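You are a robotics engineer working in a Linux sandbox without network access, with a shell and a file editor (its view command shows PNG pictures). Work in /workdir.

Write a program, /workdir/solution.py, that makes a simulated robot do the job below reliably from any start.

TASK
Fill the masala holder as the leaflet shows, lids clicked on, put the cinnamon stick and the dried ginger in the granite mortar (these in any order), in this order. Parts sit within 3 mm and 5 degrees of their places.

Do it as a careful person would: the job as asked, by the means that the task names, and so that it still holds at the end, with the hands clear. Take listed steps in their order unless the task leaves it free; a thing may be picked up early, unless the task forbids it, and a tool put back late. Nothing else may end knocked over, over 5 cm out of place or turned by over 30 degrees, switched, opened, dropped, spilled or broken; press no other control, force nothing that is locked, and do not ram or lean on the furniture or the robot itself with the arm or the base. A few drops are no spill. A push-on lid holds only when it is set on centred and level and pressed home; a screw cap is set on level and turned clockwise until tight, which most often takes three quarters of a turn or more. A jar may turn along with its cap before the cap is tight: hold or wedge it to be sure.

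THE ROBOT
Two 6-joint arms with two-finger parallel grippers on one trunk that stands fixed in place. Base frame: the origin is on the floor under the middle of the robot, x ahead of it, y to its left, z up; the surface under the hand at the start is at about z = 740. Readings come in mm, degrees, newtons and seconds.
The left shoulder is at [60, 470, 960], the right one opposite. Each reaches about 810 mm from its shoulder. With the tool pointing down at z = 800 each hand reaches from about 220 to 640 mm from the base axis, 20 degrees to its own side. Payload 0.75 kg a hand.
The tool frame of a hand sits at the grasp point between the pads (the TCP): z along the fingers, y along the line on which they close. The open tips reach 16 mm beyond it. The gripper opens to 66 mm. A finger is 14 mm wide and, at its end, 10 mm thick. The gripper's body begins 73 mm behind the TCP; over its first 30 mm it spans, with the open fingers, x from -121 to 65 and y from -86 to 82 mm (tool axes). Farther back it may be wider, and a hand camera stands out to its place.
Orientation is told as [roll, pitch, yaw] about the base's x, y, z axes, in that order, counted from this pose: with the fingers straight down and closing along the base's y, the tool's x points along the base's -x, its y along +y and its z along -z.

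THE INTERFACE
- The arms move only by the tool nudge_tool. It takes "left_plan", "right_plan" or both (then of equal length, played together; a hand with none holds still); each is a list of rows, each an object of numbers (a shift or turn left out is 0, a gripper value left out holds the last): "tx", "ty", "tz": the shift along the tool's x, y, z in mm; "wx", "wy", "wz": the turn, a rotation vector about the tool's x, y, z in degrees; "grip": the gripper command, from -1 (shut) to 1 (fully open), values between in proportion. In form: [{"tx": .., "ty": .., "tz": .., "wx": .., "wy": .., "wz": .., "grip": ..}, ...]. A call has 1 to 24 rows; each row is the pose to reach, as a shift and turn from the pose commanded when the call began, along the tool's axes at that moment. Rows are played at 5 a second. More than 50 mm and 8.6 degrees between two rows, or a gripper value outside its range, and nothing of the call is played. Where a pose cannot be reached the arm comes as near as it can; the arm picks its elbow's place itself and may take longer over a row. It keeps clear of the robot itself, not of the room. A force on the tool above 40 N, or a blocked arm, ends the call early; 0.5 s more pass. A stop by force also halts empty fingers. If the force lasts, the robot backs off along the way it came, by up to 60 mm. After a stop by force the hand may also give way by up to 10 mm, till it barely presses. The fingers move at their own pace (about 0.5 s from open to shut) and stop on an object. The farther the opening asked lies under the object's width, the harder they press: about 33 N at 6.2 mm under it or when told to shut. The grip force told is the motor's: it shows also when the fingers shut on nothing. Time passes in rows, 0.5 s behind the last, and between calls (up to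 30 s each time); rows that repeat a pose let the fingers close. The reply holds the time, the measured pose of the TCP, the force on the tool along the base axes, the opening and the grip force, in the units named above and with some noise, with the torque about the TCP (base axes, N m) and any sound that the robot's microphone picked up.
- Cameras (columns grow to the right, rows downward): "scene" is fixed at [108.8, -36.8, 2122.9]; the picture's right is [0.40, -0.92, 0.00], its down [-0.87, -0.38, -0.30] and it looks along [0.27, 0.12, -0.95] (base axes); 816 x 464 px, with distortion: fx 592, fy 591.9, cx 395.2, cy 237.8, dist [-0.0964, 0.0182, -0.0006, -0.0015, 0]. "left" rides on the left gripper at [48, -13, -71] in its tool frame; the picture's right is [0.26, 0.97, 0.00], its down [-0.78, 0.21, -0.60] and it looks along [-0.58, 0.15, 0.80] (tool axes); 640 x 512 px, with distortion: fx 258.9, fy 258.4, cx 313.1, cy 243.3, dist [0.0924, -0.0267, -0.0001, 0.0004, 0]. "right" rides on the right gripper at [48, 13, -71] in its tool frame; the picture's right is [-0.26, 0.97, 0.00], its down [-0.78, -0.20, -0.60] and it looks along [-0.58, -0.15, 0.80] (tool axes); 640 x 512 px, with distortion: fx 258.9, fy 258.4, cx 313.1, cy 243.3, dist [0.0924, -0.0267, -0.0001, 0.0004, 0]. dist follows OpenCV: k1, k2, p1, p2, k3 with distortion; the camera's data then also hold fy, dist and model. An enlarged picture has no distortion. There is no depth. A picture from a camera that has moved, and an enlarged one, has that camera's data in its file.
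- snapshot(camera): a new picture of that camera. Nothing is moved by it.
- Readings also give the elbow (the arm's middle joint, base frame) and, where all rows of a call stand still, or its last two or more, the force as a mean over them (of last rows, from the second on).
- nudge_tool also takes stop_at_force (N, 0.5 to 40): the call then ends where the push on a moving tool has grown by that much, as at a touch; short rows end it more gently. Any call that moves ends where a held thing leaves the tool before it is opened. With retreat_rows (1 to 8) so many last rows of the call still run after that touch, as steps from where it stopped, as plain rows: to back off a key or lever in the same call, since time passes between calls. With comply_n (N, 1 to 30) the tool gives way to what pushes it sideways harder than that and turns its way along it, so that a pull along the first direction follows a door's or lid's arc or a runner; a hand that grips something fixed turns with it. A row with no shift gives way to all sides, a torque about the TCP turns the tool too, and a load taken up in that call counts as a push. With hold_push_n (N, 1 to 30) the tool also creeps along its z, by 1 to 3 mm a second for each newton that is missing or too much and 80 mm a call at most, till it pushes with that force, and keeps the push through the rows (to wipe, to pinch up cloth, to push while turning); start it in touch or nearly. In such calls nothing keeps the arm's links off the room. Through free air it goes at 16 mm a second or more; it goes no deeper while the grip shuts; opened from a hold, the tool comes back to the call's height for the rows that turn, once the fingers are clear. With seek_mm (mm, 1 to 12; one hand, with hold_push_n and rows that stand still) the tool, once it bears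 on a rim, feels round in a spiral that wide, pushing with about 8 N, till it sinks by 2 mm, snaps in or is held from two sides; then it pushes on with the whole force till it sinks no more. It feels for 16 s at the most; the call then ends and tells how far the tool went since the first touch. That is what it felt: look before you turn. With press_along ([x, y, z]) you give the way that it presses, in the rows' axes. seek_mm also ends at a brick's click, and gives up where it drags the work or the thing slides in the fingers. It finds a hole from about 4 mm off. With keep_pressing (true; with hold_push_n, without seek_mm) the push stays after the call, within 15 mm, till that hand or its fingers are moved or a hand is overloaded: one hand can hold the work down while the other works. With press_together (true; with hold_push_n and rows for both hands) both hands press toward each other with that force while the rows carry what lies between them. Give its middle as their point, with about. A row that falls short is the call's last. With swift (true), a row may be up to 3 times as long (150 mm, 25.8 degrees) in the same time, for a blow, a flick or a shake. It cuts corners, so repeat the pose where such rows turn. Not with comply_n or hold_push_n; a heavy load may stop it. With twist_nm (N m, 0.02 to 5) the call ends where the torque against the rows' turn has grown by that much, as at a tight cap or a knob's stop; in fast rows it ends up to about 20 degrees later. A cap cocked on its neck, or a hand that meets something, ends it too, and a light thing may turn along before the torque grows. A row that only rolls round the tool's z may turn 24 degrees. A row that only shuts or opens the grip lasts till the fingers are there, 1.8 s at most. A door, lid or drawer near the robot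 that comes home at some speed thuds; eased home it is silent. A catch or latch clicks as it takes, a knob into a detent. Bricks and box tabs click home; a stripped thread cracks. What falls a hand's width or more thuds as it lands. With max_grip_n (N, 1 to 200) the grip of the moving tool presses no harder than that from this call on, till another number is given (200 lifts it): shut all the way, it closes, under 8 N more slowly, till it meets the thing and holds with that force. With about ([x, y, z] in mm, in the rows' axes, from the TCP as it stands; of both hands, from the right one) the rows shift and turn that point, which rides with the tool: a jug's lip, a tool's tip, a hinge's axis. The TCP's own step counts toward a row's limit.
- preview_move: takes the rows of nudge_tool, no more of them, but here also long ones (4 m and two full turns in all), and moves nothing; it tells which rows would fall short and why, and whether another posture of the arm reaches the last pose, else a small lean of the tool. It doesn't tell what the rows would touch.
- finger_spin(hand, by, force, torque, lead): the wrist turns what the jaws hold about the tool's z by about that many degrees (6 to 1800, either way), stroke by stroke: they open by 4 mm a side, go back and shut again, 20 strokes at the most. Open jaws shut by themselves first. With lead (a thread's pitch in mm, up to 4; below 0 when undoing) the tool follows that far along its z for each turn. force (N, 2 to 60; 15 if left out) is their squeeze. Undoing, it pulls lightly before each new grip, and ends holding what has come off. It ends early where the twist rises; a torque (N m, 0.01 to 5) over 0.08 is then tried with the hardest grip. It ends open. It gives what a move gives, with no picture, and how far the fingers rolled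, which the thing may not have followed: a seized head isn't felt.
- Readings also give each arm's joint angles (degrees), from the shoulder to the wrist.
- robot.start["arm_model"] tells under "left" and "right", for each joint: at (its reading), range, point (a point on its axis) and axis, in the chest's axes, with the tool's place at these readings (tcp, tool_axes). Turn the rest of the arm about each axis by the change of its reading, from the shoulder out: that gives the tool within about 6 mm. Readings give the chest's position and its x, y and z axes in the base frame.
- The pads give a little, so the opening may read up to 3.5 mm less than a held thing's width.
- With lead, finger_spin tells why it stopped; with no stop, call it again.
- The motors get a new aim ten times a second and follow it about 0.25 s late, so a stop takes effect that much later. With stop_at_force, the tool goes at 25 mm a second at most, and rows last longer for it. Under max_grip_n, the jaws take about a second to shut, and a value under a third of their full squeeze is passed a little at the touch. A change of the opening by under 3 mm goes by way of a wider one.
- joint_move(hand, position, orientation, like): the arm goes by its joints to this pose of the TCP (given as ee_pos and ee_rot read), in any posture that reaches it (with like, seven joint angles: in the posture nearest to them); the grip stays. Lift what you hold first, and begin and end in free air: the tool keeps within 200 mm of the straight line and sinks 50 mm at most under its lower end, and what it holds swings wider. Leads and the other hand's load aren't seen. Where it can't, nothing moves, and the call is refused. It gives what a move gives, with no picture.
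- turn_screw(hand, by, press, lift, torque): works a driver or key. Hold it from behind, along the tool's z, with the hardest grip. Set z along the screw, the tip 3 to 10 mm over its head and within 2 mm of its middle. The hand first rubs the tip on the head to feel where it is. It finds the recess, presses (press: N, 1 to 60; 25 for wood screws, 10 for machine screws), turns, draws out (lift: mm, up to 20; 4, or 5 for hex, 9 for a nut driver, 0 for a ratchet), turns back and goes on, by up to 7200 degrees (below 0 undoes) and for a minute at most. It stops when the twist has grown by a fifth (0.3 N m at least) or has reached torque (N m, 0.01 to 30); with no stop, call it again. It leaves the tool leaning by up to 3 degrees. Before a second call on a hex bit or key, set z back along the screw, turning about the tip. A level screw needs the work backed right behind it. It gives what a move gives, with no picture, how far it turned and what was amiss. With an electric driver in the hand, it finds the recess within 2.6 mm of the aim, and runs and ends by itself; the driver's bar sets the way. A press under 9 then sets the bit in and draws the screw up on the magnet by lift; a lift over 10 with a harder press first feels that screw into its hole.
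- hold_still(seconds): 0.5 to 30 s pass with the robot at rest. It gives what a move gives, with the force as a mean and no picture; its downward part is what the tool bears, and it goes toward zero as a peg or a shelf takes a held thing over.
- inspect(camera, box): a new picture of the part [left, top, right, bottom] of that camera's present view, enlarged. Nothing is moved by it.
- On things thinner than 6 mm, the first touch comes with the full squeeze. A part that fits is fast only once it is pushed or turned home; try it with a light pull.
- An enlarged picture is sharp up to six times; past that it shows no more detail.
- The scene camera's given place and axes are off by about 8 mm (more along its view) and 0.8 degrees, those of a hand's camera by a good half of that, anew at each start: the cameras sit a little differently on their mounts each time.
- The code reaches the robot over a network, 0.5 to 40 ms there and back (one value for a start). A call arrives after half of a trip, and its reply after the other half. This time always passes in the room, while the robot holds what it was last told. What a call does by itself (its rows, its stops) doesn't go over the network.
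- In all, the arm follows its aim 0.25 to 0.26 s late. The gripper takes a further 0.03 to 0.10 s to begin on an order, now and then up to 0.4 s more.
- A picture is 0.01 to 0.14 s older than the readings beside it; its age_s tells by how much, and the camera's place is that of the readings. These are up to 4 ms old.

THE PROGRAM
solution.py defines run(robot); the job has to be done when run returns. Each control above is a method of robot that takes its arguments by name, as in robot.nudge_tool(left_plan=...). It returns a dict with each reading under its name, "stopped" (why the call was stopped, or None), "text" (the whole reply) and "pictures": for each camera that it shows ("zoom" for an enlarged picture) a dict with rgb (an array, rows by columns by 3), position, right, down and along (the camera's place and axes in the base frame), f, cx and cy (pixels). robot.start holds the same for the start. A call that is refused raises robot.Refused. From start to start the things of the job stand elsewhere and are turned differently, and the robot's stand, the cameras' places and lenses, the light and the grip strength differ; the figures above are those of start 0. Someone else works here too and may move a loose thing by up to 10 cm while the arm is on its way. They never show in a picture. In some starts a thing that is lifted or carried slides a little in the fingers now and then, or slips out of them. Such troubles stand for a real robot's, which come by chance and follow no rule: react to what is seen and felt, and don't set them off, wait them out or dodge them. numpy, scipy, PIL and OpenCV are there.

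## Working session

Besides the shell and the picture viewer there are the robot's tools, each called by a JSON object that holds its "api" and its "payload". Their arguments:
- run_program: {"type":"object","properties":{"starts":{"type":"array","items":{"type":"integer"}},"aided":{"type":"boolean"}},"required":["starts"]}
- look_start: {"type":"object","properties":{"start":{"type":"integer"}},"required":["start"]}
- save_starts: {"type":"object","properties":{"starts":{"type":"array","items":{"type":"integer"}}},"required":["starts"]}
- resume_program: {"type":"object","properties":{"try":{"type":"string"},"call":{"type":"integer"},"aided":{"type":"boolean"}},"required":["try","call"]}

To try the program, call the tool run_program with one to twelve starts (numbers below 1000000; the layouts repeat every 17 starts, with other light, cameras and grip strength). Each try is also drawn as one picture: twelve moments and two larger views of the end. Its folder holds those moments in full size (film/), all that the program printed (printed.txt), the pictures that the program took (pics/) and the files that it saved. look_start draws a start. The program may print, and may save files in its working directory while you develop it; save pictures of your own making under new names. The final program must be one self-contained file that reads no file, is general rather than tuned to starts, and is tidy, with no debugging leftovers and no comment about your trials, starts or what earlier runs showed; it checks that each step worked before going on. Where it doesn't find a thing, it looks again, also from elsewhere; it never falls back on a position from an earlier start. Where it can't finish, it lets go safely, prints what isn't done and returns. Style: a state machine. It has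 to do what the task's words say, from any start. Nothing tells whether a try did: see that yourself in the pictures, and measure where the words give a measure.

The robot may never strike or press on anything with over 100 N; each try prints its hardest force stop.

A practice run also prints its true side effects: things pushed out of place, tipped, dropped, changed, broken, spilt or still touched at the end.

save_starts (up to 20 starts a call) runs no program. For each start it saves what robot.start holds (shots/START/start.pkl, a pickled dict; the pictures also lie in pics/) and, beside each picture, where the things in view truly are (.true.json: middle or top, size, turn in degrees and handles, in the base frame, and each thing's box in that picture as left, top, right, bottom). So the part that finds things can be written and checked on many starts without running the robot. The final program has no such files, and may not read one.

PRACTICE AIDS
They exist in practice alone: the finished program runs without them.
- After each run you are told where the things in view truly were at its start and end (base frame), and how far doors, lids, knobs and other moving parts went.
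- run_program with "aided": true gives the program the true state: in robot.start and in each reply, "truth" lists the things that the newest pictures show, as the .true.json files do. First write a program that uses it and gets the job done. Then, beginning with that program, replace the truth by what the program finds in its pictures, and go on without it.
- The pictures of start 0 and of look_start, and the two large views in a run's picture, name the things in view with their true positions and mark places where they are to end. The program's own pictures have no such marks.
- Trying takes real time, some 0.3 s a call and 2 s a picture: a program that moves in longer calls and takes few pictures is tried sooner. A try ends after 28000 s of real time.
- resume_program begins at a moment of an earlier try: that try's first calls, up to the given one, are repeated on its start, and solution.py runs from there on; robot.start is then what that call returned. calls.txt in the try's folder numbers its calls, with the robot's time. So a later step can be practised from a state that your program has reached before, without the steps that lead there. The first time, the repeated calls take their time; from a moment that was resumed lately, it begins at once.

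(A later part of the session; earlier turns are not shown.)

```bash
cd /workdir && sed -n 1,270p src/60_job.py
```

```text
# ---------------------------------------------------------------- the job

MOST_SETBACKS, MOST_MOVES = 8, 90
FEELING = [np.zeros(3)] * 2 + [radius * rot_z(angle + radius)[:, 0]
                               for radius in (1.3, 2.6, 4.0) for angle in np.arange(6) * np.pi / 3]


class Setback(Exception):
    """A step did not work out; the job looks afresh and goes on from what it sees."""


class Job:
    """The state machine: each state is a method that returns the next one.

    wake - survey - calibrate - survey, and then for each thing
    choose - approach - grasp - carry - aim - insert - press - release - check - survey.
    A step that fails leads by way of recover to a new survey.
    """

    def __init__(self, robot):
        self.robot = robot
        self.arms = [Arm(robot, hand) for hand in SIDES]
        self.world = World()
        self.scene = Picture.of(robot.start["pictures"]["scene"])
        self.surveyor = None
        self.done, self.checked, self.searched_for = [], set(), set()
        self.move = self.held = self.away = self.calibrated_on = None
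        self.setbacks = self.moves = self.tries = 0

    def run(self):
        state = self.wake
        while state:
            note('%6.1f' % max(arm.reply['time_s'] for arm in self.arms), state.__name__)  #DEV
            keep(what='state', name=state.__name__, wall=_time.time(), cpu=_time.process_time(), time=max(arm.reply['time_s'] for arm in self.arms))  #DEV
            try:
                state = state()
            except Exception as trouble:
                note('SETBACK', repr(trouble), '' if isinstance(trouble, (Setback, Stopped)) else _traceback.format_exc())  #DEV
                print("Setback:", trouble)
                self.setbacks += 1
                state = self.recover if self.setbacks < MOST_SETBACKS + 4 else None
        for seat in SEATS:
            if seat not in self.done:
                print("Not done:", seat.title)

    # What is known

    def planner(self):
        return Planner(self.arms, self.world, self.done)

    def sight(self, arm):
        return Sight(arm, self.world.things + self.planner().placed, self.held)

    def missing(self):
        """The names of which more things are still needed than are seen lying about."""
        names = [seat.name for seat in self.planner().left]
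        return {name for name in names if names.count(name) > len(self.world.named(name))}

    def holding(self):
        return self.held is not None and self.move.arm.opening > 4 and self.move.arm.squeeze > 4

    def tool_over(self, height):
        """The tool's pose that has the held thing this high over the place where it is to end."""
        return shifted(self.move.end, UP * height) @ inverse(self.held.pose)

    def height_over(self):
        return (self.move.arm.tool @ self.held.pose)[2, 3] - self.move.end[2, 3]

    def least_height(self, gap):
        """The height over its place down to which the held thing can go with the fingers this far off the ground."""
        fingers = apply(self.tool_over(0), finger_points(self.move.arm.opening))
        return max((self.world.surface(fingers) + gap - fingers[:, 2]).max(), -2)

    # Ways of the arms; only one at a time is away from its resting place

    def travel(self, arm, goal, **options):
        if self.away not in (None, arm):
            self.park()
        self.away = arm
        arm.run_along(route(arm, goal, self.planner().terrain(), self.held), 36 if self.held is None else 24, **options)

    def park(self):
        if self.away is not None:
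            self.travel(self.away, self.away.model.tool(self.away.resting(90 * DEG)))
            self.away = None

    def top_view(self, arm):
        """The work area as the scene camera sees it or, given an arm, that arm's camera from high above."""
        if arm is None:
            self.park()
            replies = (self.robot.inspect(camera="scene", box=box) for box in zoom_boxes(self.scene))
            snap_count(len(zoom_boxes(self.scene)))  #DEV
            return stitch([Picture.of(reply["pictures"]["zoom"]) for reply in replies])
        tiles = []
        for goal in lookouts(arm):
            self.travel(arm, goal, opening=0)
            tiles += map(arm.enlargement, ABOVE_FINGERS)
        snap_count(len(tiles))  #DEV
        keep(what='lookout', hand=arm.hand, number=snap_count(0), tiles=[(t.focal, t.centre, t.camera) for t in tiles])  #DEV
        return stitch(tiles)

    # States that find things out

    def wake(self):
        for arm in self.arms:
            arm.jump(pose((330, 380 * arm.side, 1030), aimed(0, 0)))
            arm.sweep(arm.resting(40 * DEG), opening=WIDE_OPEN)
            arm.sweep(arm.resting(90 * DEG))
        return self.survey

    def survey(self):
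        """See from above where everything is, and whether all that was put in place is there."""
        if not self.world.take_in(self.top_view(self.surveyor)):
            raise Setback("the holder is not in sight")
        self.done = self.world.update(self.done, self.checked)
        if set(self.done) - self.checked:
            self.setbacks = 0
        self.checked = set(self.done)
        note('   ', snap_count(0), 'holder', self.world.holder[:2, 3], '%.1f' % (yaw_of(self.world.holder) / DEG), ' '.join('%s(%.0f,%.0f,%.0f/%.0f)' % (t.name[:3] + '!' * t.fallen, *t.pose[:3, 3], lean_of(t.pose) / DEG) for t in self.world.things))  #DEV
        self.move = None
        if self.setbacks >= MOST_SETBACKS:
            return self.finish
        if self.calibrated_on is not None:
            if np.abs(as_step(inverse(self.calibrated_on) @ self.world.holder) / spread(2, 0.7)).max() > 1:
                for arm in self.arms:
                    arm.model.forget()
            self.calibrated_on = None
        if not all(arm.model.views for arm in self.arms):
            return self.calibrate
        too_low = unit(self.scene.camera[:3, 3] - self.world.holder[:3, 3])[2] < np.sin(52 * DEG)
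        return self.change_surveyor if too_low and self.surveyor is None else self.choose

    def change_surveyor(self):
        """The scene camera stands too low to tell the things apart, so a hand's camera takes over the surveys."""
        world = World(True, self.world.holder)
        if not world.take_in(self.top_view(self.arms[0])):
            raise Setback("the holder is not in sight")
        self.done = world.update(self.done, self.checked)
        self.world, self.surveyor = world, self.arms[0]
        return self.survey

    def calibrate(self):
        """Learn each arm's errors from pictures of the holder."""
        self.moves += 1
        if self.moves > MOST_MOVES:
            return self.finish
        holder = self.calibrated_on = self.world.holder
        for arm in self.arms:
            model, worst = arm.model, 0
            for goal in itertools.islice(viewpoints(arm, self.planner().terrain()), 0 if model.views else 12):
                self.travel(arm, goal, opening=WIDE_OPEN)
                sight = self.sight(arm)
                if model.fingertips is None:
                    model.fingertips = sight.fingertips()
                fit = sight.holder(holder, *((spread(15, 3), 21, 2) if model.views else (spread(25, 5), 50, 6)))
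                fit = sight.holder(fit.pose, spread(15, 3))
                if fit.support > 0.5 and fit.count > 100:
                    model.views.append((arm.joints, holder @ inverse(fit.pose) @ sight.picture.camera))
                    worst = model.solve()
                if len(model.views) == 7 or worst > 7:
                    break
            note('   ', arm.hand, len(model.views), 'worst %.1f' % worst, 'offsets', model.numbers[:6] / DEG, 'base', model.numbers[12:18] / spread(1, 1), 'mount', model.numbers[18:] / spread(1, 1))  #DEV
            if len(model.views) < 4 or worst > 7:
                model.forget()
                raise Setback(f"the {arm.hand} hand's pictures of the holder do not agree")
        return self.survey

    def search(self):
        """Look with the hands' cameras for what the survey does not show."""
        self.searched_for |= self.missing()
        for arm in self.arms:
            if self.missing() and arm is not self.surveyor:
                self.world.add_from(self.top_view(arm), self.done)
                note('   ', arm.hand, ' '.join('%s(%.0f,%.0f,%.0f/%.0f)' % (t.name[:3] + '!' * t.fallen, *t.pose[:3, 3], lean_of(t.pose) / DEG) for t in self.world.things if t.seen_by_hand))  #DEV
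        return self.choose

    def choose(self):
        planner = self.planner()
        self.moves, self.tries = self.moves + 1, 0
        if not planner.due or self.moves > MOST_MOVES:
            return self.finish
        if self.missing() - self.searched_for:
            return self.search
        for self.world.slack in (0, 3, 6):
            pull = None if self.missing() or self.world.slack else planner.pull()
            self.move = planner.room_for(pull) or pull if pull else planner.next_move()
            if self.move:
                break
        else:
            self.searched_for = set()
            raise Setback(f"no way is seen to get the {planner.due[0].title}")
        if self.move is pull:
            return self.draw_holder
        note('   ', self.move.thing.name, self.move.arm.hand, 'to', self.move.seat and self.move.seat.title, 'tilt %.0f effort %.1f' % (np.arcsin(-self.move.grasp[2, 0]) / DEG, self.move.effort), 'SLACK' * self.world.slack)  #DEV
        return self.approach

    # States that handle things

    def draw_holder(self):
        """Draw the holder a little nearer with the shut fingers."""
        pull = self.move
        arm = pull.arm
        self.travel(arm, shifted(pull.start, 70 * UP), opening=0)
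        holder = self.holder_seen(self.sight(arm), 12)
        if holder is None:
            raise Setback("the holder is not where it was")
        start = holder @ inverse(self.world.holder) @ pull.start
        arm.glide(shifted(start, 20 * UP))
        arm.glide(start, 6, free=False)
        if arm.tool[2, 3] > start[2, 3] + 6:
            raise Setback("the fingers missed the hollow")
        way = (pull.end - pull.start)[:3, 3]
        arm.glide(shifted(start, way + 3 * unit(way) - 3 * UP), 6, free=False)
        note('    pulled', arm.tool[:3, 3] - start[:3, 3], way, pull.holder[:2, 3], yaw_of(pull.holder) / DEG)  #DEV
        arm.glide(shifted(arm.tool, -8 * unit(way)), 6, free=False)
        arm.glide(shifted(arm.tool, 60 * UP), free=False)
        self.world.holder = pull.holder
        return self.survey

    def holder_seen(self, sight, reach):
        """Where the hand's camera sees the holder, within this reach of where the survey saw it; or None."""
        fit = sight.holder(self.world.holder, spread((reach / 2, reach / 2, 2), (0.25, 0.25, reach / 6)), reach, 2)
        note('    holder', as_step(inverse(self.world.holder) @ fit.pose) / spread(1, 1), 'support %.2f %d' % (fit.support, fit.count))  #DEV
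        return fit.pose if fit.support > 0.6 and fit.count > 8 + reach else None

    def follow_seat(self, sight, reach):
        """Take the place where the held thing is to end from a picture of the holder or, for a lid, of its tin."""
        move, holder = self.move, self.holder_seen(sight, reach)
        found = holder is not None
        if found:
            move.end, move.holder = holder @ inverse(move.holder) @ move.end, holder
        if move.seat.name == "lid":
            tin = min((thing for thing in sight.things if thing.kind_name == "tin"), key=lambda thing: apart(thing.pose, move.end))
            below = move.end @ flat(0, 0, -41.5)
            fit = sight.thing(tin, below, spread((1.5, 1.5, 1) if found else (3, 3, 1), (0.3, 0.3, 0.01)), 0 if found else 4.5)
            note('    tin', fit.pose[:3, 3] - below[:3, 3], 'support %.2f %d' % (fit.support, fit.count))  #DEV
            if fit.support > (0.3 if found else 0.5):
                move.end, found = shifted(move.end, (fit.pose - below)[:3, 3] * [1, 1, 0]), True
        return found

    def locate(self, reach):
        """Take the pose of the thing that is to be picked up from a picture of the hand's camera, if it is in it."""
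        move = self.move
        thing, kind = move.thing, move.thing.kind
        on_holder = within(self.world.holder, HOLDER_SIZE, move.start[:3, 3], -15)
        lean = 6 if on_holder or kind.round and len(self.world.leanings(move.start)) > 1 else 0.3
        if on_holder and kind.round and lean_of(move.start) > 6 * DEG and not thing.measured:
            lean = 16
        sigma = spread((5, 5, 5 if on_holder else 2 if kind.round else 1), (lean, lean, 0.01 if kind.round else 4))
        fit = self.sight(move.arm).thing(thing, move.start, sigma, reach)
        note('    found', fit.pose[:3, 3] - move.start[:3, 3], 'lean %.1f (%.1f) yaw %.1f support %.2f %.2f %d' % (lean_of(fit.pose) / DEG, lean_of(move.start) / DEG, wrap(yaw_of(fit.pose) - yaw_of(move.start)) / DEG, fit.support, fit.weakest, fit.count))  #DEV
        found = fit.support > max(0.85 * kind.least_support, 0.4) and fit.weakest > 0.2
        if found:
            thing.pose = move.start = fit.pose
        return found

    def approach(self):
        """Go over the thing and find it there; if it is not found, look once more from farther back."""
        move = self.move
        arm, thing, planned = move.arm, move.thing, move.start
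        goal = move.start @ move.grasp
        hover = shifted(goal, UP * max(BOARD_TOP + 88 - goal[2, 3], 45))
        self.travel(arm, hover, opening=GRIPS[thing.kind_name].opening)
        if not self.locate(9):
            arm.glide(drawn_back(arm, hover, 35, 25))
            if not self.locate(18):
                self.world.things.remove(thing)
                self.world.not_there.append(thing)
```

```bash
cd /workdir && sed -n 271,520p src/60_job.py
```

```text
                raise Setback(f"the {thing.title} is not where it was")
            self.travel(arm, shifted(move.start @ move.grasp, UP * (hover - goal)[2, 3]))
        out_of_reach = joint_room(arm.model.rough_joints(move.start @ move.grasp)) < -0.3 * DEG
        rethink = apart(planned, move.start) > 9 or move.effort > 25 and not thing.measured
        thing.measured = True
        return self.choose if out_of_reach or rethink else self.grasp

    def grasp(self):
        move = self.move
        arm, thing, grip = move.arm, move.thing, GRIPS[move.thing.kind_name]
        goal, pad = move.start @ move.grasp, 8 * UP
        arm.glide(shifted(goal, UP * (thing.kind.size[2] - grip.tips + 8)))
        if not self.locate(0) and not self.locate(4.5):
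            raise Setback(f"the {thing.title} is no longer in sight")
        goal = move.start @ move.grasp
        arm.trim(pad, apply(goal, pad), 2.5, 2)
        arm.glide(goal, 10, free=False)
        arm.trim(pad, apply(goal, pad), 1.5, 3)
        if arm.tool[2, 3] > goal[2, 3] + 2.5:
            arm.sink(arm.tool[2, 3] - goal[2, 3])
        note('    at', (inverse(goal) @ arm.tool)[:3, 3], 'dz %.1f' % (arm.tool[2, 3] - goal[2, 3]), 'q2 %.1f q5 %.1f' % tuple(arm.joints[[1, 4]] / DEG))  #DEV
        if arm.tool[2, 3] > goal[2, 3] + 6:
            raise Setback(f"the fingers do not get down beside the {thing.title}")
        where = inverse(arm.tool) @ thing.pose
        where[1, 3] -= apply(where, move.grip_point)[1]
        arm.relax()
        arm.grip(0)
        note('    width', arm.opening, arm.reply[arm.hand + '_finger_force'])  #DEV
        if not -7 < arm.opening - grip.width < 5:
            raise Setback(f"the {thing.title} is not between the fingers")
        self.held, arm.load = replace(thing, pose=where), thing.kind.mass
        self.world.things.remove(thing)
        return self.carry

    def carry(self):
        move = self.move
        self.travel(move.arm, self.tool_over(28 + (move.seat.depth if move.seat else 0)))
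        return self.aim

    def aim(self):
        """See how the thing sits in the fingers, and where exactly it has to go."""
        move = self.move
        arm, seat = move.arm, move.seat
        if not self.holding():
            raise Setback(f"the {self.held.title} has slipped out")
        planned = self.tool_over(0)
        sight = self.sight(arm)
        fit = sight.in_hand(move.grip_point)
        note('    in hand', as_step(inverse(self.held.pose) @ fit.pose) / spread(1, 1), 'support %.2f %d' % (fit.support, fit.count), 'width', arm.opening)  #DEV
        if fit.support > 0.4:
            self.held.pose = fit.pose
        elif fit.visible > 50 and seat and seat.depth:
            raise Setback(f"the {self.held.title} is not seen in the fingers")
        if np.abs(as_step(inverse(planned) @ self.tool_over(0)) / spread(8, 7)).max() > 1 and self.tries < 3:
            return self.adapt
        if seat is None:
            return self.set_down
        if not self.follow_seat(sight, 6):
            return self.look_again
        return self.insert if seat.depth else self.set_down

    def look_again(self):
        """Look for the seat more widely and from farther back."""
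        move = self.move
        arm, over = move.arm, move.arm.tool
        if not arm.pinned:
            self.travel(arm, drawn_back(arm, over, 25, 45))
        if not self.follow_seat(self.sight(arm), 18):
            raise Setback("the holder is not where it was")
        self.travel(arm, self.tool_over(28 + move.seat.depth))
        return self.insert if move.seat.depth else self.set_down

    def adapt(self):
        """The thing has shifted in the fingers: find a way to set it down as it is held now, if need be elsewhere."""
        move, held, planner = self.move, self.held, self.planner()
        self.tries += 1
        if move.arm.pinned:
            return self.put_down
        spins = SPINS if held.kind.round else UNTURNED
        way = move.seat and planner.landing(move.arm, held, [move.holder @ move.seat.pose], move.seat.spins)
        if not way:
            spots = [move.end] * (move.seat is None) + planner.free_spots(held)
            move.seat, way = None, planner.landing(move.arm, held, spots, spins + TIPPED * held.kind.round)
        if way:
            move.end = way.where
        else:
            where = move.start @ move.grasp @ held.pose
            lowest = apply(where, held.kind.corners())[:, 2].min()
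            move.end = shifted(where, UP * (self.world.surface(where[:3, 3]) - lowest))
        note('    adapt', move.seat and move.seat.title, way and way.effort, move.end[:3, 3])  #DEV
        return self.carry

    def set_down(self):
        arm, least, before = self.move.arm, max(self.least_height(-1), -1), np.inf
        arm.glide(self.tool_over(least), 8, free=False)
        while self.move.seat is None and least + 3 < self.height_over() < before - 0.7:
            before = self.height_over()
            arm.sink(min(before - least, 6))
        note('    down', (self.move.arm.tool @ self.held.pose - self.move.end)[:3, 3], self.move.arm.reply[self.move.arm.hand + '_wrist_force'])  #DEV
        return self.release

    def insert(self):
        """Lower the thing into its seat; where it meets the rim, feel about for the way in."""
        move = self.move
        arm, depth, least = move.arm, move.seat.depth, self.least_height(2)
        foot, target, home = self.held.pose[:3, 3], move.end[:3, 3], max(depth / 2 + 1, least + 4)
        def miss(): return (apply(arm.tool, foot) - target).round(1), round(lean_of(arm.tool @ self.held.pose) / DEG, 1), arm.reply[arm.hand + '_wrist_force'], arm.sounds  #DEV
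        arm.sounds.clear()
        arm.glide(self.tool_over(depth + 8), 6)
        if self.height_over() > depth + 4:
            arm.trim(foot, target, 1.5, 1)
            arm.sink(self.height_over() - depth - 3)
        arm.trim(foot, target)
        note('    trimmed', *miss())  #DEV
        arm.sink(self.height_over() - max(depth - 7, least))
        note('    entered', *miss())  #DEV
        heights = []
        for offset in FEELING:
            heights.append(self.height_over())
            if heights[-1] < np.median(heights) - 0.9:
                arm.sink(5)
                heights.clear()
                note('    caught', *miss())  #DEV
            if self.height_over() < max(depth - 3.5, least + 3.5):
                if self.height_over() > least + 2:
                    arm.glide(self.tool_over(least), 6, free=False)
                note('    down', *miss())  #DEV
                if self.height_over() < home or not arm.pinned:
                    break
            arm.trim(foot, target + offset, 0.4, 2)
            note('    feel', offset[:2], *miss())  #DEV
        if self.height_over() < home:
            return self.press if move.seat.name == "lid" else self.release
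        self.tries += 1
        if self.tries > 2 or arm.pinned:
            raise Setback(f"the {self.held.title} does not go in")
        arm.relax()
        arm.glide(self.tool_over(depth + 28), 8, free=False)
        return self.aim

    def press(self):
        """Press the held lid down till it clicks, but not so hard that the fingers slide off it."""
        arm = self.move.arm
        for _ in range(7):
            if arm.clicked or self.height_over() < -4.5:
                break
            arm.push(3)
            note('    press', (arm.tool @ self.held.pose - self.move.end)[:3, 3], arm.reply[arm.hand + '_wrist_force'], arm.sounds)  #DEV
        return self.release

    def release(self):
        move = self.move
        arm = move.arm
        move.thing = Thing(self.held.name, arm.tool @ self.held.pose, self.held.fallen)
        self.world.things.append(move.thing)
        self.held, arm.load, self.tries = None, 0.0, 0
        arm.relax()
        arm.grip(arm.opening + 10)
        arm.glide(shifted(arm.tool, 45 * UP), free=False)
        arm.resync()
        return self.check if move.seat else self.survey

    def check(self):
        """See from close by whether the thing sits in its place."""
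        move = self.move
        arm, thing, seat = move.arm, move.thing, move.seat
        if seat.depth:
            sight = self.sight(arm)
            holder = sight.holder(move.holder, spread((3, 3, 2), (0.25, 0.25, 1)), 6, 2)
            fit = sight.thing(thing, move.end, spread(4, (4, 4, 0.01 if thing.kind.round else 4)), 3)
            off = inverse(holder.pose @ seat.pose) @ fit.pose
            note('    check', off[:3, 3], 'lean %.1f yaw %.1f' % (lean_of(off) / DEG, yaw_of(off) / DEG), 'support %.2f %d holder %.2f %d' % (fit.support, fit.count, holder.support, holder.count), arm.sounds)  #DEV
            seen = fit.support > thing.kind.least_support and holder.support > 0.5
            amiss = seen and (np.linalg.norm(off[:2, 3]) > 4.5 or off[2, 3] > 5.5 or lean_of(off) > 7 * DEG)
            thing.pose = self.world.holder @ seat.pose @ off if seen else thing.pose
            if seat.name == "lid" and not arm.clicked:
                return self.choose if amiss or self.tries else self.press_from_above
            if amiss and seat.name != "lid":
                return self.choose
            if seen:
                self.checked.add(seat)
                self.setbacks = 0
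        self.world.things.remove(thing)
        self.done.append(seat)
        return self.survey

    def press_from_above(self):
        """Press a lid that lies on its tin home with the shut fingertips."""
        move = self.move
        arm = move.arm
        self.tries += 1
        rotation = arm.tool[:3, :3]
        tip = np.array([4.0 * np.sign(-rotation[2, 0]), 0, 16])
        goal = pose(apply(move.end, 15 * UP) - rotation @ tip, rotation)
        arm.glide(shifted(goal, 12 * UP), 8, opening=0)
        arm.trim(tip, move.end[:3, 3], 1.5)
        arm.glide(shifted(goal, -UP), 5, free=False)
        for _ in range(8):
            if not arm.clicked:
                arm.push(4)
                note('    push', (arm.tool - goal)[:3, 3], arm.reply[arm.hand + '_wrist_force'], arm.sounds)  #DEV
        arm.relax()
        arm.glide(shifted(goal, 30 * UP), free=False)
        arm.grip(WIDE_OPEN)
        return self.check

    # States that end a step or the job

    def recover(self):
        """Take a thing that is still held back to where it came from, or else put it down; with an empty hand, rise.

        A spice that has slipped out may have fallen into the mortar; the survey will tell.
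        """
        arm, move = self.away, self.move
        if arm is None:
            return self.survey
        arm.relax()
        holding = self.holding()
        if holding and (arm.pinned or move.end is move.start or self.setbacks > MOST_SETBACKS):
            return self.put_down
        if isinstance(move, Move):
            if self.held and not holding and move.seat and not move.seat.depth:
                self.done.append(move.seat)
            arm.mishaps.append((move.start if self.held is None else move.end) @ move.grasp)
            move.end, move.seat, self.tries = move.start, None, 0
        if not holding:
            self.held, arm.load = None, 0.0
            arm.grip(min(arm.opening + 12, WIDE_OPEN))
        arm.glide(shifted(arm.tool, UP * np.clip(850 - arm.tool[2, 3], 15, 30 if holding else 70)), free=False)
        arm.resync()
        return self.carry if holding else self.survey

    def put_down(self):
        """Lower the held thing, level, on to whatever is under it."""
        arm = self.move.arm
        where = arm.tool @ self.held.pose
        height = min(self.world.surface(apply(where, self.held.kind.footprint())).max() - 1, where[2, 3])
        with contextlib.suppress(Stopped):
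            arm.glide(levelled(where, height) @ inverse(self.held.pose), 5, free=False)
        self.move.seat = None
        return self.release

    def finish(self):
        self.park()


def run(robot):
    Job(robot).run()
```

```bash
cd /workdir && for f in src/*.py; do awk -v f=$f 'length>120 && !/#DEV$/ {print f":"NR": "length}' $f; done; cat dev/ed.py; python -m pyflakes --version 2>&1 | head -1; python -m pycodestyle --version 2>&1 | head -1
```

```text
src/10_picture.py:66: 125
src/10_picture.py:169: 126
src/20_things.py:60: 122
src/20_things.py:159: 124
src/20_things.py:169: 127
src/30_survey.py:110: 122
src/30_survey.py:151: 121
src/30_survey.py:156: 127
src/30_survey.py:187: 123
src/30_survey.py:221: 126
src/30_survey.py:241: 124
src/30_survey.py:263: 121
src/30_survey.py:310: 122
src/30_survey.py:324: 124
src/30_survey.py:348: 126
src/40_arm.py:35: 125
src/40_arm.py:61: 126
src/40_arm.py:197: 121
src/45_sight.py:56: 127
src/45_sight.py:63: 123
src/45_sight.py:65: 121
src/45_sight.py:68: 121
src/45_sight.py:91: 127
src/45_sight.py:95: 124
src/50_plan.py:17: 124
src/50_plan.py:22: 121
src/50_plan.py:88: 121
src/50_plan.py:117: 125
src/50_plan.py:252: 122
src/50_plan.py:257: 130
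src/50_plan.py:288: 122
src/50_plan.py:291: 124
src/50_plan.py:339: 123
src/50_plan.py:389: 121
src/50_plan.py:393: 126
src/50_plan.py:404: 126
src/50_plan.py:412: 123
src/50_plan.py:446: 125
src/60_job.py:235: 131
src/60_job.py:237: 127
def sub(p,*pairs):
    p='/workdir/src/'+p if '/' not in p else p
    s=open(p).read()
    for a,b in pairs:
        assert s.count(a)==1,(p,s.count(a),a)
        s=s.replace(a,b)
    open(p,'w').write(s)
python3.13: No module named pyflakes
python3.13: No module named pycodestyle
```

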